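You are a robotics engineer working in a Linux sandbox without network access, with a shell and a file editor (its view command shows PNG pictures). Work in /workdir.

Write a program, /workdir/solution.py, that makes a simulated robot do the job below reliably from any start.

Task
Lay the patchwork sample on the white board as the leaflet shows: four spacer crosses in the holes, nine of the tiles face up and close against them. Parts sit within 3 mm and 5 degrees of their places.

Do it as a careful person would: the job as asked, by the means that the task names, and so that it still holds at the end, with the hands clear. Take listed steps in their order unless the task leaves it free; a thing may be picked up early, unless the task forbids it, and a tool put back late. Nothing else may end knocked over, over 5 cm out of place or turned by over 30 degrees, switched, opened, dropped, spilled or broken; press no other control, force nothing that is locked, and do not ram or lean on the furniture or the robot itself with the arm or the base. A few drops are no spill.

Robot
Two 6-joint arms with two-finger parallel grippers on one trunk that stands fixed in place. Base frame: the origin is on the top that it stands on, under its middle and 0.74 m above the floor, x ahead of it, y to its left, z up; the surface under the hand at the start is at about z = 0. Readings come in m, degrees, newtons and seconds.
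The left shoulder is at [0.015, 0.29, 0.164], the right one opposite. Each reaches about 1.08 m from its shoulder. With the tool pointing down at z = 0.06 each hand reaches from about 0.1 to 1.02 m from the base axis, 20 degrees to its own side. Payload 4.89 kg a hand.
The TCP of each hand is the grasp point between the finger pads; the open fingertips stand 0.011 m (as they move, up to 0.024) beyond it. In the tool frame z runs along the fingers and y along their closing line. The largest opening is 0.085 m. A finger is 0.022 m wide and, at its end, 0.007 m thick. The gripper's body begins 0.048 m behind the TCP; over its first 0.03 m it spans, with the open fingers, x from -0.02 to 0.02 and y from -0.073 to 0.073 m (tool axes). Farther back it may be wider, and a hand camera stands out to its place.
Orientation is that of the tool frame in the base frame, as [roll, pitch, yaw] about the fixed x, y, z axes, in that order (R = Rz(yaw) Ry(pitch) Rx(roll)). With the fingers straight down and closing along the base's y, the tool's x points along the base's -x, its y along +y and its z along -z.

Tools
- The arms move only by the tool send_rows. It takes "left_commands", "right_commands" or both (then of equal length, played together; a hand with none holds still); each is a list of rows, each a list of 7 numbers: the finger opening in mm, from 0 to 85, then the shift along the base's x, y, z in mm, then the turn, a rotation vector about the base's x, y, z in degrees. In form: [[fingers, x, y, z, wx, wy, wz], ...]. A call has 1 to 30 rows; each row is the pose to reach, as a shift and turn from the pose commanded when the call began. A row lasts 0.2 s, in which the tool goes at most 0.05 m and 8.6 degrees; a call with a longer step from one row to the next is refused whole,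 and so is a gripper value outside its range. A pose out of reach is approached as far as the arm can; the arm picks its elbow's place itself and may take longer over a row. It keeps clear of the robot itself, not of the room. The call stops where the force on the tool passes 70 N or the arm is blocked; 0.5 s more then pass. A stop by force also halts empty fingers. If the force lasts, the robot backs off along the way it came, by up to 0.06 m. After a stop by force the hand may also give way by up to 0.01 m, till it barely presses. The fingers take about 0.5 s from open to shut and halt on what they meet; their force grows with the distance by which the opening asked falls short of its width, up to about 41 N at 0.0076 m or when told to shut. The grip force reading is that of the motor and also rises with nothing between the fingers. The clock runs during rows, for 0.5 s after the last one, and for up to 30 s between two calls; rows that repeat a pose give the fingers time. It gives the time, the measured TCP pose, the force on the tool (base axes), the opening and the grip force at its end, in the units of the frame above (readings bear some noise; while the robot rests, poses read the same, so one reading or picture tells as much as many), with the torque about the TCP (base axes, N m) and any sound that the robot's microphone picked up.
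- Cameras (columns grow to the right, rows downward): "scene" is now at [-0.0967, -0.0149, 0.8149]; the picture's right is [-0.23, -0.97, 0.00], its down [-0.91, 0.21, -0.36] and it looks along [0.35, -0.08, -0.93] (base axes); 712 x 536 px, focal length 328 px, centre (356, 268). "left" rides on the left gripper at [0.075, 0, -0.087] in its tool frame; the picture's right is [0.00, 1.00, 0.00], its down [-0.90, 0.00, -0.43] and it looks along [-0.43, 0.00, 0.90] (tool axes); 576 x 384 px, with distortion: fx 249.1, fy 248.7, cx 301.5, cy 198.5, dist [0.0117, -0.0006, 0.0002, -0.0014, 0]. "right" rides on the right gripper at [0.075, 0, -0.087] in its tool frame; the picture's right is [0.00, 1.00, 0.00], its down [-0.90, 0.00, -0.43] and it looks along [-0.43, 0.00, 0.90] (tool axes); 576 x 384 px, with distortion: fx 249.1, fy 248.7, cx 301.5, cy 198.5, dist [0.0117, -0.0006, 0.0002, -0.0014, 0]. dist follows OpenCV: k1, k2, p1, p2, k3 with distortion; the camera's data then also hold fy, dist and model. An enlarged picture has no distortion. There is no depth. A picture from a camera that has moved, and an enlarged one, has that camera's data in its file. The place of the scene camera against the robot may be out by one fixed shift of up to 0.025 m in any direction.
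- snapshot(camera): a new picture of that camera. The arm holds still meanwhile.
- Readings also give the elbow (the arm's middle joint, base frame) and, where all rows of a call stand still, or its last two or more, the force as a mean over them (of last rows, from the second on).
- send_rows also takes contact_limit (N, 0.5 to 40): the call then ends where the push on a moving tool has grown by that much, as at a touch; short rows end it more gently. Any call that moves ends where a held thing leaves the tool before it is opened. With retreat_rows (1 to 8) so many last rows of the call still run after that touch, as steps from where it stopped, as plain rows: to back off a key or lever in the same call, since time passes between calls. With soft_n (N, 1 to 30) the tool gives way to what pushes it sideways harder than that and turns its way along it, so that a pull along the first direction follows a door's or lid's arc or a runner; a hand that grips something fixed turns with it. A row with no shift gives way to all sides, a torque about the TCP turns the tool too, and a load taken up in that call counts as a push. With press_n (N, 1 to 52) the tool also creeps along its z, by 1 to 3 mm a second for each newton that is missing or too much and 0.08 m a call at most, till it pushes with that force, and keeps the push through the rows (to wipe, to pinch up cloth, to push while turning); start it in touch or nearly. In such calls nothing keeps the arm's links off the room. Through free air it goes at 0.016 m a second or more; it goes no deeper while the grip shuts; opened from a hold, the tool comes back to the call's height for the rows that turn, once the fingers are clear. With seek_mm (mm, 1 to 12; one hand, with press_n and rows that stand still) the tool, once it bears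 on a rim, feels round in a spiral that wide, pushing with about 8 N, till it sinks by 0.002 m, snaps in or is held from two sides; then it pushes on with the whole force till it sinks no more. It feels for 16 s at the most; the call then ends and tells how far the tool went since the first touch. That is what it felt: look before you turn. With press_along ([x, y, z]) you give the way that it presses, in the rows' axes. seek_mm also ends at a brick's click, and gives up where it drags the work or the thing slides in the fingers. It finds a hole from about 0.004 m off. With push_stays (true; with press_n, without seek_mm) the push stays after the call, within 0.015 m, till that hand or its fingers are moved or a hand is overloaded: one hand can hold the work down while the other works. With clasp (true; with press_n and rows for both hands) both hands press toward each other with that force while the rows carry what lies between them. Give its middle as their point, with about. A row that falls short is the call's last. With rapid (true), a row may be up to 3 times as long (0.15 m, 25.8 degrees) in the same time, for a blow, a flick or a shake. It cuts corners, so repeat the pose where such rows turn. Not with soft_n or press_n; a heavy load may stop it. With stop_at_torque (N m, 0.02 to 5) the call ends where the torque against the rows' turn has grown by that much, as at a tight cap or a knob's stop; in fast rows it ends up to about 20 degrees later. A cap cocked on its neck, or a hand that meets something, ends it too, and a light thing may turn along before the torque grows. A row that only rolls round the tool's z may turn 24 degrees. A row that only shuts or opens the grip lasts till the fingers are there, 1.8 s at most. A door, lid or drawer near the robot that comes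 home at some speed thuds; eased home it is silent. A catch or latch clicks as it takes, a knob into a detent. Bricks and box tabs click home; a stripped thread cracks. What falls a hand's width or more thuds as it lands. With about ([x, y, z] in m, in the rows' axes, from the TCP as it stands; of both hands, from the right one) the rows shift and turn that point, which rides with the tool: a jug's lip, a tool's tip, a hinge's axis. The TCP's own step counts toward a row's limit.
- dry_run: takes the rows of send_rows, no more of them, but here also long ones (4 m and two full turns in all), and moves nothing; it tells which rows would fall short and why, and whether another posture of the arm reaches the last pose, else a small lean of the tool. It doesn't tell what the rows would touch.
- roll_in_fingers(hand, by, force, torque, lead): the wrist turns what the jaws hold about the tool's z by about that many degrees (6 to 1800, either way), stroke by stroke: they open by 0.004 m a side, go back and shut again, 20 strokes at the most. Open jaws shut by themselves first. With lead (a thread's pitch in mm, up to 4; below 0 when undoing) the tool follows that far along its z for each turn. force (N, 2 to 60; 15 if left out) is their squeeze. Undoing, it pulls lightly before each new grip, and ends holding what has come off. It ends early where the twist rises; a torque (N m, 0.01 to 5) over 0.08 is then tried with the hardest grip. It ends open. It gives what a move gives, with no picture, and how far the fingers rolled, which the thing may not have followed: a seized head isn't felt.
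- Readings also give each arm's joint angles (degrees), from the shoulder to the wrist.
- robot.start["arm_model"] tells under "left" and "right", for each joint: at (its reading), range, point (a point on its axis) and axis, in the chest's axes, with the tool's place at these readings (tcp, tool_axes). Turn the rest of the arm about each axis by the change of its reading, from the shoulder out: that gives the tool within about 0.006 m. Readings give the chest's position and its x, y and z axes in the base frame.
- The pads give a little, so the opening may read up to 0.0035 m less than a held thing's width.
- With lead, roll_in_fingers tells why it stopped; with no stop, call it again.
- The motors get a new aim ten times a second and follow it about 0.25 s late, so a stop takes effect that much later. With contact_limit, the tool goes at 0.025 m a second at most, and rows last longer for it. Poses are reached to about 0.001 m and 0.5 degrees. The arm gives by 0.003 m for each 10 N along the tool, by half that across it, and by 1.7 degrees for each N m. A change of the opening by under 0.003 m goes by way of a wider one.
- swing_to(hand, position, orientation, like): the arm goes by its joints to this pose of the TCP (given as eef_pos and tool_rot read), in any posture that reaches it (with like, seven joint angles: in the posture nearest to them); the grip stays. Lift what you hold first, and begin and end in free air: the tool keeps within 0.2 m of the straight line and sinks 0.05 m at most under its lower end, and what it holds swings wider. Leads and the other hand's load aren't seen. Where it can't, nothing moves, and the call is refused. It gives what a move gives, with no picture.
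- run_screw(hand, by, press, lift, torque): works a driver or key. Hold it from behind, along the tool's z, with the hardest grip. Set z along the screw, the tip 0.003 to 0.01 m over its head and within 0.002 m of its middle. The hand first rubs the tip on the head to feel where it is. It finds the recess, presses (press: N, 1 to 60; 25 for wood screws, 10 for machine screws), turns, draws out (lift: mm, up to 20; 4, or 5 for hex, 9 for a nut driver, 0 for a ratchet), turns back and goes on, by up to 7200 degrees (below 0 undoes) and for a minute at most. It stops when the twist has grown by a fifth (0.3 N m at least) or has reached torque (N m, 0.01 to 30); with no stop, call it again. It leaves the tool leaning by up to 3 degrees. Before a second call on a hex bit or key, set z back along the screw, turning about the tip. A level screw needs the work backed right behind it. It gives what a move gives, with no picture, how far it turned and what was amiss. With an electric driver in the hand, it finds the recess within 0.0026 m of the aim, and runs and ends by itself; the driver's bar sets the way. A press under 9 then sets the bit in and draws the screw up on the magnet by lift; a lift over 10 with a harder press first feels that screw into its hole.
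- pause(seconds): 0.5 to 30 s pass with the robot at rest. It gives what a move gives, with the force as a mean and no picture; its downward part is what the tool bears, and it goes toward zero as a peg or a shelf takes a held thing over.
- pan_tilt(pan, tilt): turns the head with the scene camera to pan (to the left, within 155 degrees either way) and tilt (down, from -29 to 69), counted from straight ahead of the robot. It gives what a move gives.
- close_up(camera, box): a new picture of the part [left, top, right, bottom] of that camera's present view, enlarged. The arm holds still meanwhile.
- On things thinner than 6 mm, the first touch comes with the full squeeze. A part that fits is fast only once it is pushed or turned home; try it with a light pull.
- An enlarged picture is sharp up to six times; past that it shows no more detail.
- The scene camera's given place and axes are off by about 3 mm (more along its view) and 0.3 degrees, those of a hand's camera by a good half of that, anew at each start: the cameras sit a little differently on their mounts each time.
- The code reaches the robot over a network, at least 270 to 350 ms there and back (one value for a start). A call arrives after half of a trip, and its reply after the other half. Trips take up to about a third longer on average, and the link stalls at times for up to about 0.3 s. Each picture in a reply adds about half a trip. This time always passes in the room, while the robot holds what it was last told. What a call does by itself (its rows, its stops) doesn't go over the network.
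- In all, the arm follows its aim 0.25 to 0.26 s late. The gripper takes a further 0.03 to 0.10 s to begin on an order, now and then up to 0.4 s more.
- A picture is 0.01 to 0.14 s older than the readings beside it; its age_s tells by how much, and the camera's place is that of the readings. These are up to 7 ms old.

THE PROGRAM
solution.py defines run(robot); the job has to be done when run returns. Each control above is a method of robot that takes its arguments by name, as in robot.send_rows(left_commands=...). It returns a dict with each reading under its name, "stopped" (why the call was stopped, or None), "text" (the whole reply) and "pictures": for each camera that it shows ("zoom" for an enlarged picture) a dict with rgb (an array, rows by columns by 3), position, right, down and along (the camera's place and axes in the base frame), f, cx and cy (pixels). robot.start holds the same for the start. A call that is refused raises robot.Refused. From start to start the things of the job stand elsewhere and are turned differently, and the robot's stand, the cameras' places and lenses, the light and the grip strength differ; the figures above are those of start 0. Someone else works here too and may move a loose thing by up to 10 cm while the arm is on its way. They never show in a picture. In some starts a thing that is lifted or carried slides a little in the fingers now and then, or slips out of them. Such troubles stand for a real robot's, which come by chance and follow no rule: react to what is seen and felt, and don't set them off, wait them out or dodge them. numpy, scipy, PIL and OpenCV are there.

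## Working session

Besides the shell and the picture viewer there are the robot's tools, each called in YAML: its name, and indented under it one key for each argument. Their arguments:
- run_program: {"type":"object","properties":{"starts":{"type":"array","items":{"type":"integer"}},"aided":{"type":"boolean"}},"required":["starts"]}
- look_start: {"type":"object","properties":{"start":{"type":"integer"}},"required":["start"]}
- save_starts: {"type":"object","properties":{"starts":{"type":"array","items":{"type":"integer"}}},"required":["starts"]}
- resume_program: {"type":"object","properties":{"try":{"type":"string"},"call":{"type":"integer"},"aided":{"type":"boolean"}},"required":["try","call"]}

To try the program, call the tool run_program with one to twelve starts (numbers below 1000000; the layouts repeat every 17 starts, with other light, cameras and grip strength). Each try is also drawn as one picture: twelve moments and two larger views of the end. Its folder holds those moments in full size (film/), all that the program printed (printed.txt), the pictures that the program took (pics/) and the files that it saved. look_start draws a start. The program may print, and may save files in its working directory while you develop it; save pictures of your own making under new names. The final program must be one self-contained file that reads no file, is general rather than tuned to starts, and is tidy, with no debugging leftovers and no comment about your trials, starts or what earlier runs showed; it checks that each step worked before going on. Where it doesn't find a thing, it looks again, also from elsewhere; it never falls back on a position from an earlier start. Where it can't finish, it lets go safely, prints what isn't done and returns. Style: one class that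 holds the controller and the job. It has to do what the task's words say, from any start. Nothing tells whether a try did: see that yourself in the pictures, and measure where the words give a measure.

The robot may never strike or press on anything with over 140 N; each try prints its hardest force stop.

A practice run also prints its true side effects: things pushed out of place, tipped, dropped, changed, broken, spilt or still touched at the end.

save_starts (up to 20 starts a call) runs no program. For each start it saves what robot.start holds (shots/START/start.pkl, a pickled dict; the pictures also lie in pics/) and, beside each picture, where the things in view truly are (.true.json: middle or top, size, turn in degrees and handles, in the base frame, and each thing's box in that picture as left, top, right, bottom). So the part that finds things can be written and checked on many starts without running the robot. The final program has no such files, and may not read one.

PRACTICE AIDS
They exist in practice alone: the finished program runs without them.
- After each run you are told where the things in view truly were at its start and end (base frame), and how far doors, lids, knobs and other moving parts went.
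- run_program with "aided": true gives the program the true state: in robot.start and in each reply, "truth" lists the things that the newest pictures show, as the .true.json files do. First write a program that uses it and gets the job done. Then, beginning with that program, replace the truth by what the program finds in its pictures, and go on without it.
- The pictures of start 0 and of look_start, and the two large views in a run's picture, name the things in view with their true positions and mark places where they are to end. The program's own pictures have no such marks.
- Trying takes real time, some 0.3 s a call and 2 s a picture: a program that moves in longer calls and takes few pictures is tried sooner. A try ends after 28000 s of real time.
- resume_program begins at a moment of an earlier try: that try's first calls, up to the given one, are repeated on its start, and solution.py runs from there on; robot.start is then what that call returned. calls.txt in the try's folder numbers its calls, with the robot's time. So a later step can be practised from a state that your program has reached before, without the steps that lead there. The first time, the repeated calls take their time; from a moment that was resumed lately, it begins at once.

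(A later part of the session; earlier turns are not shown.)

run_program:
  starts: [34,35,36,37,39,42,43,45,46,48,49,50]

```text
start 34: the program ran to its end; ended at 1114 s after 562 calls; force stops 0; side effects: none; picture: runs/016_start34/film.png
truly, at the start (base frame, m): spacer cross middle [0.417, -0.238, 0.018], turned -27.0 degrees; spacer cross middle [0.45, -0.353, 0.027], turned -86.0 degrees; spacer cross middle [0.453, -0.398, 0.027], turned -86.0 degrees; spacer cross middle [0.35, -0.385, 0.018], turned 10.0 degrees; daisy tile middle [0.306, 0.268, 0.005], turned -77.0 degrees; trellis tile middle [0.281, -0.304, 0.005], turned 172.0 degrees; star tile middle [0.129, 0.28, 0.005], turned 76.0 degrees; diamond tile middle [0.42, 0.073, 0.005], turned -85.0 degrees; chequered tile middle [0.115, -0.076, 0.005], turned -140.0 degrees; petal tile middle [0.192, -0.268, 0.005], turned 136.0 degrees; square pattern tile middle [0.272, -0.417, 0.005], turned -18.0 degrees; lattice tile middle [0.429, 0.202, 0.005], turned 65.0 degrees; leaflet middle [0.6, 0.088, 0.133], turned -94.0 degrees; pattern card middle [0.621, -0.3, 0.111], turned -69.0 degrees; spacer stand middle [0.451, -0.376, 0.009], turned -86.0 degrees; striped tile middle [0.34, 0.08, 0.005], turned -90.0 degrees
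truly, at the end (base frame, m): spacer cross middle [0.348, -0.128, 0.027], turned -1.0 degrees; spacer cross middle [0.292, -0.072, 0.027], turned -90.0 degrees; spacer cross middle [0.348, -0.072, 0.027], turned 0.0 degrees; spacer cross middle [0.292, -0.128, 0.027], turned 90.0 degrees; daisy tile middle [0.32, -0.1, 0.023], turned 180.0 degrees; trellis tile middle [0.376, -0.1, 0.023], turned -90.0 degrees; star tile middle [0.264, -0.099, 0.023], turned 180.0 degrees; wheel tile middle [0.32, -0.043, 0.023], turned -90.0 degrees; diamond tile middle [0.32, -0.156, 0.023], turned -90.0 degrees; chequered tile middle [0.376, -0.044, 0.023], turned -90.0 degrees; petal tile middle [0.375, -0.156, 0.023], turned 90.0 degrees; square pattern tile middle [0.265, -0.044, 0.023], turned 0.0 degrees; lattice tile middle [0.264, -0.157, 0.023], turned 0.0 degrees

start 35: the program ran to its end; ended at 1267 s after 613 calls; force stops 0; side effects: none; picture: runs/016_start35/film.png
truly, at the start (base frame, m): spacer cross middle [0.361, -0.224, 0.018], turned -143.0 degrees; spacer cross middle [0.375, -0.277, 0.018], turned -125.0 degrees; spacer cross middle [0.282, -0.369, 0.018], turned 140.0 degrees; spacer cross middle [0.321, -0.458, 0.018], turned 176.0 degrees; daisy tile middle [0.329, 0.241, 0.005], turned -100.0 degrees; trellis tile middle [0.295, -0.231, 0.005], turned -74.0 degrees; star tile middle [0.06, 0.15, 0.005], turned 135.0 degrees; wheel tile middle [0.06, -0.244, 0.005], turned 144.0 degrees; diamond tile middle [0.418, 0.141, 0.005], turned 77.0 degrees; chequered tile middle [0.168, 0.088, 0.005], turned -19.0 degrees; petal tile middle [0.12, -0.069, 0.005], turned -76.0 degrees; lattice tile middle [0.428, 0.217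, 0.005], turned -88.0 degrees; pattern card middle [0.566, -0.371, 0.111], turned -86.0 degrees; leaflet middle [0.577, 0.074, 0.133], turned -87.0 degrees; spacer stand middle [0.42, -0.31, 0.009], turned -90.0 degrees; striped tile middle [0.34, 0.13, 0.005], turned -90.0 degrees
truly, at the end (base frame, m): spacer cross middle [0.348, -0.022, 0.027], turned 180.0 degrees; spacer cross middle [0.348, -0.078, 0.027], turned -90.0 degrees; spacer cross middle [0.292, -0.022, 0.027], turned 180.0 degrees; spacer cross middle [0.292, -0.078, 0.027], turned -91.0 degrees; daisy tile middle [0.32, -0.051, 0.023], turned -90.0 degrees; trellis tile middle [0.376, -0.05, 0.023], turned 0.0 degrees; star tile middle [0.263, -0.05, 0.023], turned 90.0 degrees; wheel tile middle [0.32, 0.006, 0.023], turned -90.0 degrees; diamond tile middle [0.32, -0.106, 0.023], turned 180.0 degrees; chequered tile middle [0.376, 0.006, 0.023], turned 90.0 degrees; petal tile middle [0.376, -0.107, 0.023], turned 0.0 degrees; square pattern tile middle [0.265, 0.006, 0.023], turned -180.0 degrees; lattice tile middle [0.263, -0.105, 0.023], turned -90.0 degrees

start 36: the program ran to its end; ended at 1204 s after 576 calls; force stops 0; side effects: none; picture: runs/016_start36/film.png
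truly, at the start (base frame, m): spacer cross middle [0.429, -0.045, 0.018], turned 2.0 degrees; spacer cross middle [0.207, -0.127, 0.018], turned -81.0 degrees; spacer cross middle [0.297, -0.23, 0.018], turned -43.0 degrees; spacer cross middle [0.419, -0.304, 0.027], turned -81.0 degrees; daisy tile middle [0.318, 0.327, 0.005], turned -90.0 degrees; trellis tile middle [0.275, -0.154, 0.005], turned -84.0 degrees; star tile middle [0.355, 0.435, 0.005], turned 154.0 degrees; wheel tile middle [0.136, -0.197, 0.005], turned 82.0 degrees; diamond tile middle [0.372, 0.209, 0.005], turned -110.0 degrees; chequered tile middle [0.018, 0.118, 0.005], turned 113.0 degrees; petal tile middle [0.1, 0.017, 0.005], turned -22.0 degrees; square pattern tile middle [0.227, -0.236, 0.005], turned -134.0 degrees; lattice tile middle [0.396, 0.308, 0.005], turned 140.0 degrees; leaflet middle [0.586, 0.233, 0.133], turned -97.0 degrees; pattern card middle [0.572, -0.225, 0.111], turned -103.0 degrees; spacer stand middle [0.408, -0.237, 0.009], turned -81.0 degrees
truly, at the end (base frame, m): spacer cross middle [0.298, 0.078, 0.027], turned 0.0 degrees; spacer cross middle [0.242, 0.078, 0.027], turned 0.0 degrees; daisy tile middle [0.27, 0.05, 0.023], turned -90.0 degrees; trellis tile middle [0.327, 0.05, 0.023], turned -90.0 degrees; star tile middle [0.213, 0.05, 0.023], turned 2.0 degrees; wheel tile middle [0.271, 0.106, 0.023], turned 180.0 degrees; diamond tile middle [0.271, -0.006, 0.023], turned 180.0 degrees; chequered tile middle [0.326, 0.107, 0.023], turned 90.0 degrees; petal tile middle [0.326, -0.006, 0.023], turned 0.0 degrees; square pattern tile middle [0.213, 0.106, 0.023], turned -90.0 degrees; lattice tile middle [0.215, -0.005, 0.023], turned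 90.0 degrees

start 37: the program ran to its end; ended at 1219 s after 590 calls; force stops 0; side effects: none; picture: runs/016_start37/film.png
truly, at the start (base frame, m): spacer cross middle [0.487, -0.234, 0.018], turned -92.0 degrees; spacer cross middle [0.352, -0.222, 0.009], turned -126.0 degrees; spacer cross middle [0.353, -0.27, 0.009], turned -80.0 degrees; spacer cross middle [0.42, -0.328, 0.027], turned -90.0 degrees; daisy tile middle [0.369, 0.257, 0.005], turned -87.0 degrees; trellis tile middle [0.301, -0.202, 0.005], turned -74.0 degrees; star tile middle [0.274, 0.415, 0.005], turned -102.0 degrees; wheel tile middle [0.088, -0.15, 0.005], turned -69.0 degrees; diamond tile middle [0.415, 0.162, 0.005], turned 19.0 degrees; chequered tile middle [0.256, 0.184, 0.005], turned 78.0 degrees; petal tile middle [0.193, -0.16, 0.005], turned 65.0 degrees; square pattern tile middle [0.27, -0.319, 0.005], turned -104.0 degrees; lattice tile middle [0.396, 0.356, 0.005], turned -60.0 degrees; pattern card middle [0.614, -0.283, 0.111], turned -81.0 degrees; leaflet middle [0.608, 0.146, 0.133], turned -93.0 degrees; spacer stand middle [0.42, -0.26, 0.009], turned -90.0 degrees
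truly, at the end (base frame, m): spacer cross middle [0.348, 0.028, 0.027], turned 0.0 degrees; spacer cross middle [0.348, -0.028, 0.027], turned -90.0 degrees; spacer cross middle [0.292, -0.028, 0.027], turned 90.0 degrees; daisy tile middle [0.32, 0.0, 0.023], turned -90.0 degrees; trellis tile middle [0.377, 0.0, 0.023], turned -90.0 degrees; star tile middle [0.264, 0.0, 0.023], turned 0.0 degrees; wheel tile middle [0.32, 0.056, 0.023], turned 0.0 degrees; diamond tile middle [0.32, -0.056, 0.023], turned 90.0 degrees; chequered tile middle [0.375, 0.056, 0.023], turned 90.0 degrees; petal tile middle [0.375, -0.055, 0.023], turned 90.0 degrees; square pattern tile middle [0.265, 0.056, 0.023], turned -90.0 degrees; lattice tile middle [0.265, -0.056, 0.023], turned 180.0 degrees

start 39: the program ran to its end; ended at 2106 s after 1094 calls; force stops 0; side effects: none; picture: runs/016_start39/film.png
truly, at the start (base frame, m): spacer cross middle [0.307, -0.212, 0.018], turned -120.0 degrees; spacer cross middle [0.387, -0.19, 0.018], turned 179.0 degrees; spacer cross middle [0.449, -0.406, 0.018], turned -128.0 degrees; daisy tile middle [0.292, 0.238, 0.005], turned -63.0 degrees; trellis tile middle [0.216, -0.221, 0.005], turned -92.0 degrees; star tile middle [0.185, 0.303, 0.005], turned 100.0 degrees; diamond tile middle [0.363, 0.138, 0.005], turned 99.0 degrees; chequered tile middle [0.097, 0.055, 0.005], turned -69.0 degrees; petal tile middle [-0.001, -0.156, 0.005], turned 91.0 degrees; square pattern tile middle [0.25, -0.361, 0.005], turned -108.0 degrees; lattice tile middle [0.404, 0.242, 0.005], turned -97.0 degrees; pattern card middle [0.601, -0.25, 0.111], turned -100.0 degrees; leaflet middle [0.574, 0.114, 0.133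], turned -95.0 degrees; spacer stand middle [0.37, -0.31, 0.009], turned -90.0 degrees
truly, at the end (base frame, m): spacer cross middle [0.298, -0.078, 0.027], turned -90.0 degrees; spacer cross middle [0.298, -0.022, 0.027], turned 180.0 degrees; spacer cross middle [0.242, -0.022, 0.027], turned -91.0 degrees; spacer cross middle [0.242, -0.078, 0.027], turned -92.0 degrees; daisy tile middle [0.27, -0.05, 0.023], turned 180.0 degrees; trellis tile middle [0.326, -0.05, 0.023], turned 0.0 degrees; star tile middle [0.213, -0.05, 0.023], turned 0.0 degrees; wheel tile middle [0.27, 0.005, 0.023], turned 180.0 degrees; diamond tile middle [0.27, -0.106, 0.023], turned 0.0 degrees; chequered tile middle [0.326, 0.006, 0.023], turned 90.0 degrees; petal tile middle [0.326, -0.106, 0.023], turned 90.0 degrees; square pattern tile middle [0.214, 0.007, 0.023], turned -90.0 degrees; lattice tile middle [0.213, -0.105, 0.023], turned 180.0 degrees; cube pattern tile middle [0.2, 0.22, 0.005], turned -90.0 degrees; leaflet middle [0.574, 0.114, 0.133], turned -95.0 degrees; spacer stand middle [0.37, -0.31, 0.009], turned -90.0 degrees
Not done: the last check

start 42: the program ran to its end; ended at 2142 s after 1100 calls; force stops 0; side effects: none; picture: runs/016_start42/film.png
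truly, at the start (base frame, m): spacer cross middle [0.369, -0.249, 0.018], turned 82.0 degrees; spacer cross middle [0.342, -0.346, 0.018], turned 7.0 degrees; spacer cross middle [0.482, -0.403, 0.009], turned 80.0 degrees; spacer cross middle [0.453, -0.466, 0.018], turned -176.0 degrees; daisy tile middle [0.368, 0.248, 0.005], turned -165.0 degrees; trellis tile middle [0.319, -0.289, 0.005], turned -93.0 degrees; star tile middle [0.253, 0.363, 0.005], turned -72.0 degrees; diamond tile middle [0.484, 0.006, 0.005], turned -75.0 degrees; chequered tile middle [0.222, 0.076, 0.005], turned -44.0 degrees; petal tile middle [0.127, -0.204, 0.005], turned 109.0 degrees; lattice tile middle [0.485, 0.155, 0.005], turned -35.0 degrees; leaflet middle [0.646, 0.055, 0.133], turned -88.0 degrees; pattern card middle [0.582, -0.368, 0.111], turned -89.0 degrees; striped tile middle [0.34, 0.08, 0.005], turned -90.0 degrees; spacer stand middle [0.438, -0.342, 0.009], turned -100.0 degrees; cube pattern tile middle [0.25, 0.17, 0.005], turned -90.0 degrees
truly, at the end (base frame, m): spacer cross middle [0.348, -0.128, 0.027], turned 89.0 degrees; spacer cross middle [0.292, -0.128, 0.027], turned 88.0 degrees; spacer cross middle [0.348, -0.072, 0.027], turned 90.0 degrees; spacer cross middle [0.292, -0.072, 0.027], turned -90.0 degrees; daisy tile middle [0.32, -0.1, 0.023], turned 90.0 degrees; trellis tile middle [0.376, -0.1, 0.023], turned -90.0 degrees; star tile middle [0.263, -0.099, 0.023], turned 180.0 degrees; wheel tile middle [0.32, -0.044, 0.023], turned -180.0 degrees; diamond tile middle [0.32, -0.156, 0.023], turned 0.0 degrees; chequered tile middle [0.377, -0.044, 0.023], turned -90.0 degrees; petal tile middle [0.375, -0.157, 0.023], turned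 90.0 degrees; square pattern tile middle [0.264, -0.044, 0.023], turned 0.0 degrees; lattice tile middle [0.263, -0.155, 0.023], turned 0.0 degrees; spacer stand middle [0.438, -0.342, 0.009], turned -100.0 degrees; striped tile middle [0.34, 0.08, 0.005], turned -90.0 degrees; pattern card middle [0.582, -0.368, 0.111], turned -89.0 degrees
Not done: the last check

start 43: the program ran to its end; ended at 1335 s after 659 calls; force stops 0; side effects: none; picture: runs/016_start43/film.png
truly, at the start (base frame, m): spacer cross middle [0.399, -0.118, 0.011], turned -89.0 degrees; spacer cross middle [0.422, -0.185, 0.018], turned -171.0 degrees; spacer cross middle [0.359, -0.251, 0.018], turned 172.0 degrees; spacer cross middle [0.481, -0.191, 0.027], turned -90.0 degrees; daisy tile middle [0.428, 0.299, 0.005], turned -94.0 degrees; trellis tile middle [0.309, -0.127, 0.005], turned 58.0 degrees; star tile middle [0.201, 0.4, 0.005], turned -108.0 degrees; wheel tile middle [0.2, -0.251, 0.005], turned 169.0 degrees; diamond tile middle [0.422, 0.215, 0.005], turned -77.0 degrees; chequered tile middle [0.229, 0.241, 0.005], turned 55.0 degrees; petal tile middle [0.157, -0.037, 0.005], turned 143.0 degrees; square pattern tile middle [0.279, -0.255, 0.005], turned -99.0 degrees; lattice tile middle [0.349, 0.416, 0.005], turned 93.0 degrees; spacer stand middle [0.481, -0.123, 0.009], turned -90.0 degrees; leaflet middle [0.644, 0.166, 0.133], turned -94.0 degrees; striped tile middle [0.34, 0.23, 0.005], turned -90.0 degrees
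truly, at the end (base frame, m): spacer cross middle [0.292, 0.022, 0.027], turned -179.0 degrees; spacer cross middle [0.348, 0.022, 0.027], turned 180.0 degrees; daisy tile middle [0.32, 0.05, 0.023], turned -90.0 degrees; trellis tile middle [0.376, 0.05, 0.023], turned 90.0 degrees; star tile middle [0.264, 0.05, 0.023], turned 90.0 degrees; wheel tile middle [0.32, 0.107, 0.023], turned 0.0 degrees; diamond tile middle [0.32, -0.006, 0.023], turned -90.0 degrees; chequered tile middle [0.376, 0.106, 0.023], turned 90.0 degrees; petal tile middle [0.376, -0.006, 0.023], turned 0.0 degrees; square pattern tile middle [0.264, 0.106, 0.023], turned 0.0 degrees; lattice tile middle [0.265, -0.006, 0.023], turned 0.0 degrees

start 45: the program ran to its end; ended at 1567 s after 730 calls; force stops 0; side effects: none; picture: runs/016_start45/film.png
truly, at the start (base frame, m): spacer cross middle [0.422, -0.108, 0.018], turned 139.0 degrees; spacer cross middle [0.428, -0.191, 0.018], turned -96.0 degrees; spacer cross middle [0.444, -0.337, 0.018], turned 97.0 degrees; spacer cross middle [0.453, -0.388, 0.018], turned -83.0 degrees; daisy tile middle [0.299, 0.271, 0.005], turned 141.0 degrees; trellis tile middle [0.284, -0.217, 0.005], turned 80.0 degrees; star tile middle [0.071, 0.259, 0.005], turned 145.0 degrees; wheel tile middle [0.194, -0.386, 0.005], turned 39.0 degrees; diamond tile middle [0.395, 0.119, 0.005], turned -97.0 degrees; chequered tile middle [0.105, 0.07, 0.005], turned 21.0 degrees; petal tile middle [0.102, -0.182, 0.005], turned 22.0 degrees; square pattern tile middle [0.176, -0.264, 0.005], turned 170.0 degrees; lattice tile middle [0.389, 0.244, 0.005], turned 161.0 degrees; pattern card middle [0.592, -0.292, 0.111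], turned -94.0 degrees; leaflet middle [0.58, 0.075, 0.133], turned -94.0 degrees; spacer stand middle [0.37, -0.31, 0.009], turned -90.0 degrees
truly, at the end (base frame, m): spacer cross middle [0.242, -0.022, 0.027], turned 180.0 degrees; spacer cross middle [0.298, -0.078, 0.027], turned -90.0 degrees; spacer cross middle [0.298, -0.022, 0.027], turned 0.0 degrees; spacer cross middle [0.242, -0.078, 0.027], turned 0.0 degrees; daisy tile middle [0.27, -0.05, 0.023], turned 90.0 degrees; trellis tile middle [0.327, -0.05, 0.023], turned 179.0 degrees; star tile middle [0.213, -0.05, 0.023], turned 90.0 degrees; wheel tile middle [0.27, 0.007, 0.023], turned 90.0 degrees; diamond tile middle [0.27, -0.107, 0.023], turned -180.0 degrees; chequered tile middle [0.326, 0.006, 0.023], turned 90.0 degrees; petal tile middle [0.326, -0.105, 0.023], turned 0.0 degrees; square pattern tile middle [0.214, 0.005, 0.023], turned -180.0 degrees; lattice tile middle [0.214, -0.106, 0.023], turned 90.0 degrees

start 46: the program ran to its end; ended at 1275 s after 612 calls; force stops 0; side effects: none; picture: runs/016_start46/film.png
truly, at the start (base frame, m): spacer cross middle [0.376, -0.198, 0.011], turned 105.0 degrees; spacer cross middle [0.27, -0.156, 0.018], turned -37.0 degrees; spacer cross middle [0.302, -0.372, 0.018], turned 9.0 degrees; spacer cross middle [0.41, -0.445, 0.018], turned 55.0 degrees; daisy tile middle [0.361, 0.3, 0.005], turned -74.0 degrees; trellis tile middle [0.328, -0.198, 0.005], turned -86.0 degrees; wheel tile middle [0.075, -0.251, 0.005], turned -71.0 degrees; diamond tile middle [0.427, 0.184, 0.005], turned 149.0 degrees; chequered tile middle [0.211, 0.188, 0.005], turned 29.0 degrees; petal tile middle [0.143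, -0.066, 0.005], turned -103.0 degrees; square pattern tile middle [0.298, -0.285, 0.005], turned -94.0 degrees; lattice tile middle [0.452, 0.294, 0.005], turned -129.0 degrees; pattern card middle [0.644, -0.258, 0.111], turned -90.0 degrees; spacer stand middle [0.463, -0.269, 0.009], turned -77.0 degrees; leaflet middle [0.631, 0.122, 0.133], turned -98.0 degrees
truly, at the end (base frame, m): spacer cross middle [0.292, -0.028, 0.027], turned -90.0 degrees; spacer cross middle [0.292, 0.028, 0.027], turned 0.0 degrees; spacer cross middle [0.348, 0.028, 0.027], turned 91.0 degrees; spacer cross middle [0.348, -0.028, 0.027], turned 90.0 degrees; daisy tile middle [0.32, 0.0, 0.023], turned -90.0 degrees; trellis tile middle [0.377, 0.0, 0.023], turned -90.0 degrees; star tile middle [0.264, 0.0, 0.023], turned 0.0 degrees; wheel tile middle [0.32, 0.056, 0.023], turned -90.0 degrees; diamond tile middle [0.32, -0.056, 0.023], turned 90.0 degrees; chequered tile middle [0.375, 0.057, 0.023], turned -89.0 degrees; petal tile middle [0.375, -0.056, 0.023], turned 90.0 degrees; square pattern tile middle [0.264, 0.055, 0.023], turned -90.0 degrees; lattice tile middle [0.265, -0.056, 0.023], turned 180.0 degrees

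start 48: the program ran to its end; ended at 1215 s after 594 calls; force stops 0; side effects: none; picture: runs/016_start48/film.png
truly, at the start (base frame, m): spacer cross middle [0.464, -0.057, 0.027], turned -110.0 degrees; spacer cross middle [0.259, -0.15, 0.018], turned -155.0 degrees; spacer cross middle [0.321, -0.118, 0.018], turned -107.0 degrees; spacer cross middle [0.3, -0.216, 0.018], turned -140.0 degrees; trellis tile middle [0.274, -0.026, 0.005], turned -44.0 degrees; star tile middle [0.329, 0.422, 0.005], turned -3.0 degrees; wheel tile middle [0.108, -0.167, 0.005], turned 82.0 degrees; diamond tile middle [0.433, 0.24, 0.005], turned 89.0 degrees; chequered tile middle [0.016, 0.251, 0.005], turned 32.0 degrees; petal tile middle [0.025, 0.106, 0.005], turned -105.0 degrees; square pattern tile middle [0.16, -0.035, 0.005], turned -46.0 degrees; lattice tile middle [0.441, 0.453, 0.005], turned 66.0 degrees; pattern card middle [0.612, -0.047, 0.111], turned -88.0 degrees; spacer stand middle [0.442, -0.121, 0.009], turned -110.0 degrees; leaflet middle [0.602, 0.309, 0.133], turned -92.0 degrees; striped tile middle [0.29, 0.33, 0.005], turned -90.0 degrees
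truly, at the end (base frame, m): spacer cross middle [0.298, 0.178, 0.027], turned -90.0 degrees; spacer cross middle [0.298, 0.122, 0.027], turned -90.0 degrees; spacer cross middle [0.242, 0.178, 0.027], turned -90.0 degrees; spacer cross middle [0.242, 0.122, 0.027], turned -89.0 degrees; daisy tile middle [0.27, 0.15, 0.023], turned -180.0 degrees; trellis tile middle [0.327, 0.15, 0.023], turned -90.0 degrees; star tile middle [0.213, 0.15, 0.023], turned 0.0 degrees; wheel tile middle [0.27, 0.206, 0.023], turned -180.0 degrees; diamond tile middle [0.27, 0.093, 0.023], turned 0.0 degrees; chequered tile middle [0.325, 0.206, 0.023], turned 90.0 degrees; petal tile middle [0.327, 0.095, 0.023], turned 0.0 degrees; square pattern tile middle [0.214, 0.206, 0.023], turned 0.0 degrees; lattice tile middle [0.215, 0.094, 0.023], turned 0.0 degrees

start 49: the program ran to its end; ended at 1301 s after 637 calls; force stops 0; side effects: none; picture: runs/016_start49/film.png
truly, at the start (base frame, m): spacer cross middle [0.442, -0.208, 0.018], turned -104.0 degrees; spacer cross middle [0.449, -0.321, 0.009], turned 70.0 degrees; spacer cross middle [0.318, -0.374, 0.018], turned 124.0 degrees; daisy tile middle [0.274, 0.175, 0.005], turned -88.0 degrees; trellis tile middle [0.274, -0.281, 0.005], turned -150.0 degrees; star tile middle [0.091, 0.23, 0.005], turned 159.0 degrees; wheel tile middle [0.046, -0.287, 0.005], turned -71.0 degrees; diamond tile middle [0.375, 0.091, 0.005], turned 100.0 degrees; chequered tile middle [0.125, 0.109, 0.005], turned 73.0 degrees; petal tile middle [0.174, -0.268, 0.005], turned 34.0 degrees; lattice tile middle [0.373, 0.192, 0.005], turned -49.0 degrees; pattern card middle [0.578, -0.325, 0.111], turned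 -97.0 degrees; leaflet middle [0.552, 0.09, 0.133], turned -88.0 degrees; spacer stand middle [0.37, -0.36, 0.009], turned -90.0 degrees; striped tile middle [0.29, 0.08, 0.005], turned -90.0 degrees
truly, at the end (base frame, m): spacer cross middle [0.242, -0.072, 0.027], turned -90.0 degrees; spacer cross middle [0.242, -0.128, 0.027], turned 0.0 degrees; spacer cross middle [0.298, -0.128, 0.027], turned 180.0 degrees; spacer cross middle [0.298, -0.072, 0.027], turned -90.0 degrees; daisy tile middle [0.27, -0.1, 0.023], turned -180.0 degrees; trellis tile middle [0.327, -0.1, 0.023], turned 0.0 degrees; star tile middle [0.213, -0.1, 0.023], turned 180.0 degrees; wheel tile middle [0.27, -0.043, 0.023], turned -90.0 degrees; diamond tile middle [0.27, -0.156, 0.023], turned 90.0 degrees; chequered tile middle [0.326, -0.044, 0.023], turned 90.0 degrees; petal tile middle [0.326, -0.157, 0.023], turned 90.0 degrees; square pattern tile middle [0.214, -0.043, 0.023], turned -90.0 degrees; lattice tile middle [0.213, -0.156, 0.023], turned -90.0 degrees

start 50: the program ran to its end; ended at 1247 s after 618 calls; force stops 0; side effects: none; picture: runs/016_start50/film.png
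truly, at the start (base frame, m): spacer cross middle [0.469, -0.089, 0.018], turned -87.0 degrees; spacer cross middle [0.41, -0.247, 0.027], turned -92.0 degrees; spacer cross middle [0.408, -0.292, 0.027], turned -92.0 degrees; spacer cross middle [0.444, -0.409, 0.011], turned 15.0 degrees; daisy tile middle [0.324, 0.26, 0.005], turned -91.0 degrees; trellis tile middle [0.392, -0.136, 0.005], turned -90.0 degrees; star tile middle [0.136, 0.271, 0.005], turned -54.0 degrees; wheel tile middle [0.231, -0.304, 0.005], turned 62.0 degrees; diamond tile middle [0.465, 0.193, 0.005], turned -45.0 degrees; chequered tile middle [0.11, 0.094, 0.005], turned -164.0 degrees; petal tile middle [0.21, -0.196, 0.005], turned 9.0 degrees; square pattern tile middle [0.321, -0.241, 0.005], turned -72.0 degrees; lattice tile middle [0.407, 0.29, 0.005], turned -55.0 degrees; leaflet middle [0.659, 0.16, 0.133], turned -88.0 degrees; pattern card middle [0.626, -0.201, 0.111], turned -76.0 degrees; spacer stand middle [0.409, -0.269, 0.009], turned -92.0 degrees
truly, at the end (base frame, m): spacer cross middle [0.348, 0.028, 0.027], turned -90.0 degrees; spacer cross middle [0.292, 0.028, 0.027], turned -90.0 degrees; spacer cross middle [0.348, -0.028, 0.027], turned -90.0 degrees; spacer cross middle [0.292, -0.028, 0.027], turned 90.0 degrees; daisy tile middle [0.32, 0.0, 0.023], turned -90.0 degrees; trellis tile middle [0.377, 0.0, 0.023], turned 1.0 degrees; star tile middle [0.263, 0.0, 0.023], turned 180.0 degrees; wheel tile middle [0.32, 0.056, 0.023], turned 180.0 degrees; diamond tile middle [0.32, -0.057, 0.023], turned -90.0 degrees; chequered tile middle [0.376, 0.055, 0.023], turned -90.0 degrees; petal tile middle [0.375, -0.056, 0.023], turned 0.0 degrees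; square pattern tile middle [0.263, 0.055, 0.023], turned -90.0 degrees; lattice tile middle [0.265, -0.056, 0.023], turned -180.0 degrees
```

```bash
cd /workdir; ls runs | tail -13; for f in runs/016_*/trace.txt; do echo "== $f"; awk '/^ *[0-9]+\.[0-9] #/{t=$1} /^!!/{print "   ", t, substr($0,4,150)}' $f | uniq -f1 | head -7; done; for s in 39 42; do echo; tail -8 runs/016_start$s/trace.txt | cut -c1-520; done
```

```text
015_start7
016_start34
016_start35
016_start36
016_start37
016_start39
016_start42
016_start43
016_start45
016_start46
016_start48
016_start49
016_start50
== runs/016_start34/trace.txt
== runs/016_start35/trace.txt
    290.1 Trouble with the far left cross: the cross does not sit in the fingers as expected.
    482.7 Trouble with the middle tile: the left arm did not get through: stopped in row 7 (left hand): the held thing left the tool; the commanded pose is now 
    528.2 Trouble with the middle tile: the left arm did not get through: stopped in row 5 (left hand): the held thing left the tool; the commanded pose is now 
== runs/016_start36/trace.txt
    569.0 Trouble with the right tile: the left hand was stopped on its way up: stopped in row 7 (left hand): the held thing left the tool; the commanded pose i
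    676.2 Trouble with the near tile: the left arm did not get through: stopped in row 4 (left hand): the held thing left the tool; the commanded pose is now th
== runs/016_start37/trace.txt
== runs/016_start39/trace.txt
    2105.8 Not done: the last check
== runs/016_start42/trace.txt
    2141.5 Not done: the last check
== runs/016_start43/trace.txt
    231.2 Trouble with the far left cross: the right arm did not get through: stopped in row 16 (right hand): the held thing left the tool; the commanded pose i
    669.4 Trouble with the left tile: the left arm did not get through: stopped in row 15 (left hand): the held thing left the tool; the commanded pose is now t
== runs/016_start45/trace.txt
    231.5 Trouble with the far left cross: the fingers are 0 mm apart and do not hold the cross.
    349.9 Trouble with the far left cross: the cross has slid too far in the fingers.
    423.0 Trouble with the far left cross: the right arm did not get through: stopped in row 6 (right hand): the held thing left the tool; the commanded pose is
    791.4 Trouble with the far tile: the left hand was stopped on its way up: stopped in row 7 (left hand): the held thing left the tool; the commanded pose is 
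    977.2 Trouble with the right tile: the right hand was stopped on its way up: stopped in row 7 (right hand): the held thing left the tool; the commanded pose
== runs/016_start46/trace.txt
== runs/016_start48/trace.txt
== runs/016_start49/trace.txt
    292.4 Trouble with the far left cross: the fingers are 0 mm apart and do not hold the cross.
== runs/016_start50/trace.txt

2062.7 #1072 see v460 near left tile [213.8, 7.0, 28.0] tilt 0.0 change [-7.2, 0.2, 16.2] [0.1, 3.0, 0.1]
2067.9 #1080 survey tiles 9 crosses [([298.0, -77.5, 26.5], (0.0)), ([298.1, -21.8, 26.5], (0.0)), ([242.2, -77.8, 26.5], (0.0)), ([242.2, -21.8, 26.5], (0.0))] misfits [((0, 0), [0.8, 0.3, 0.0], (0.1)), ((1, 0), [0.5, 0.4, 0.0], (0.1)), ((0, 1), [0.8, -0.7, 0.0], (0.1)), ((0, -1), [0.4, 0.5, 0.0], (0.2)), ((-1, 0), [0.1, 0.2, 0.0], (0.1)), ((1, 1), [0.3, -0.6, 0.0], (0.2)), ((1, -1), [0.1, -0.5, 0.0], (0.0)), ((-1, 1), [-6.9, 0.7, 15.8], (3.0)), ((-1, -1), [0.5, -0.8, 0.0], (0.0))] cpu 4.6
2067.9 #1080 plan near left tile at [220.9, 6.8, 12.2] left park 55 lean 3.0 w 52 open 64 free -6.4 cost 31.2 goal [-72.0, 57.0, 10.0] cpu 2.1
2083.7 #1083 see v468 near left tile [214.0, 6.4, 28.0] tilt 0.0 change [-6.8, -0.4, 15.8] [0.1, 3.0, 0.1]
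2088.9 #1091 survey tiles 9 crosses [([298.0, -77.5, 26.5], (0.0)), ([298.1, -21.8, 26.5], (0.0)), ([242.2, -77.8, 26.5], (0.0)), ([242.2, -21.8, 26.5], (0.0))] misfits [((0, 0), [0.8, 0.3, 0.0], (0.1)), ((1, 0), [0.5, 0.4, 0.0], (0.1)), ((0, 1), [0.8, -0.7, 0.0], (0.0)), ((0, -1), [0.4, 0.5, 0.0], (0.2)), ((-1, 0), [0.1, 0.2, 0.0], (0.1)), ((1, 1), [0.3, -0.6, 0.0], (0.2)), ((1, -1), [0.1, -0.5, 0.0], (0.0)), ((-1, 1), [-6.8, 0.7, 15.6], (2.9)), ((-1, -1), [0.5, -0.8, 0.0], (0.0))] cpu 5.2
2088.9 #1091 plan near left tile at [220.8, 6.8, 12.4] left park 55 lean 2.9 w 52 open 64 free -6.3 cost 31.0 goal [-72.0, 57.0, 10.0] cpu 2.7
2105.8 #1094 see v476 near left tile [213.8, 6.7, 28.0] tilt 0.0 change [-6.9, -0.1, 15.6] [0.2, 2.9, 0.0]
!! Not done: the last check

2097.5 #1078 see v459 far right tile [375.3, -156.5, 28.0] tilt 0.0 change [-7.7, 2.5, 12.8] [0.5, 1.9, -0.2]
2103.0 #1086 survey tiles 9 crosses [([292.0, -127.5, 26.5], (0.0)), ([348.0, -128.0, 26.5], (0.0)), ([291.8, -71.5, 26.5], (0.0)), ([348.1, -72.2, 26.5], (0.0))] misfits [((0, 0), [0.0, 0.3, 0.0], (0.1)), ((1, 0), [0.4, 0.2, 0.0], (0.3)), ((0, 1), [0.1, 0.2, 0.0], (0.1)), ((0, -1), [0.2, 0.4, 0.0], (0.1)), ((-1, 0), [1.1, 0.6, 0.0], (0.3)), ((1, 1), [0.7, -0.1, 0.0], (0.1)), ((1, -1), [7.1, 3.0, 12.6], (2.0)), ((-1, 1), [-0.0, -0.2, 0.0], (0.4)), ((-1, -1), [0.4, -0.9, 0.0], (0.1))] cpu 4.7
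2103.0 #1086 plan far right tile at [382.9, -158.9, 15.4] right park 55 lean 2.0 w 52 open 64 free -6.0 cost 30.6 goal [57.0, -72.0, 10.0] cpu 2.9
2119.5 #1089 see v467 far right tile [375.2, -156.6, 28.0] tilt 0.0 change [-7.8, 2.3, 12.6] [0.5, 1.9, -0.2]
2124.9 #1097 survey tiles 9 crosses [([292.0, -127.5, 26.5], (0.0)), ([348.0, -128.0, 26.5], (0.0)), ([291.8, -71.5, 26.5], (0.0)), ([348.1, -72.2, 26.5], (0.0))] misfits [((0, 0), [0.0, 0.3, 0.0], (0.1)), ((1, 0), [0.4, 0.2, 0.0], (0.3)), ((0, 1), [0.1, 0.2, 0.0], (0.1)), ((0, -1), [0.2, 0.4, 0.0], (0.1)), ((-1, 0), [1.1, 0.6, 0.0], (0.3)), ((1, 1), [0.7, -0.1, 0.0], (0.1)), ((1, -1), [7.0, 3.0, 12.5], (2.0)), ((-1, 1), [-0.0, -0.2, 0.0], (0.3)), ((-1, -1), [0.4, -0.9, 0.0], (0.1))] cpu 4.6
2124.9 #1097 plan far right tile at [382.9, -158.9, 15.5] right park 55 lean 2.0 w 52 open 64 free -6.0 cost 30.6 goal [57.0, -72.0, 10.0] cpu 3.1
2141.5 #1100 see v475 far right tile [375.3, -156.6, 28.0] tilt 0.0 change [-7.5, 2.3, 12.5] [0.5, 1.9, -0.1]
!! Not done: the last check
```

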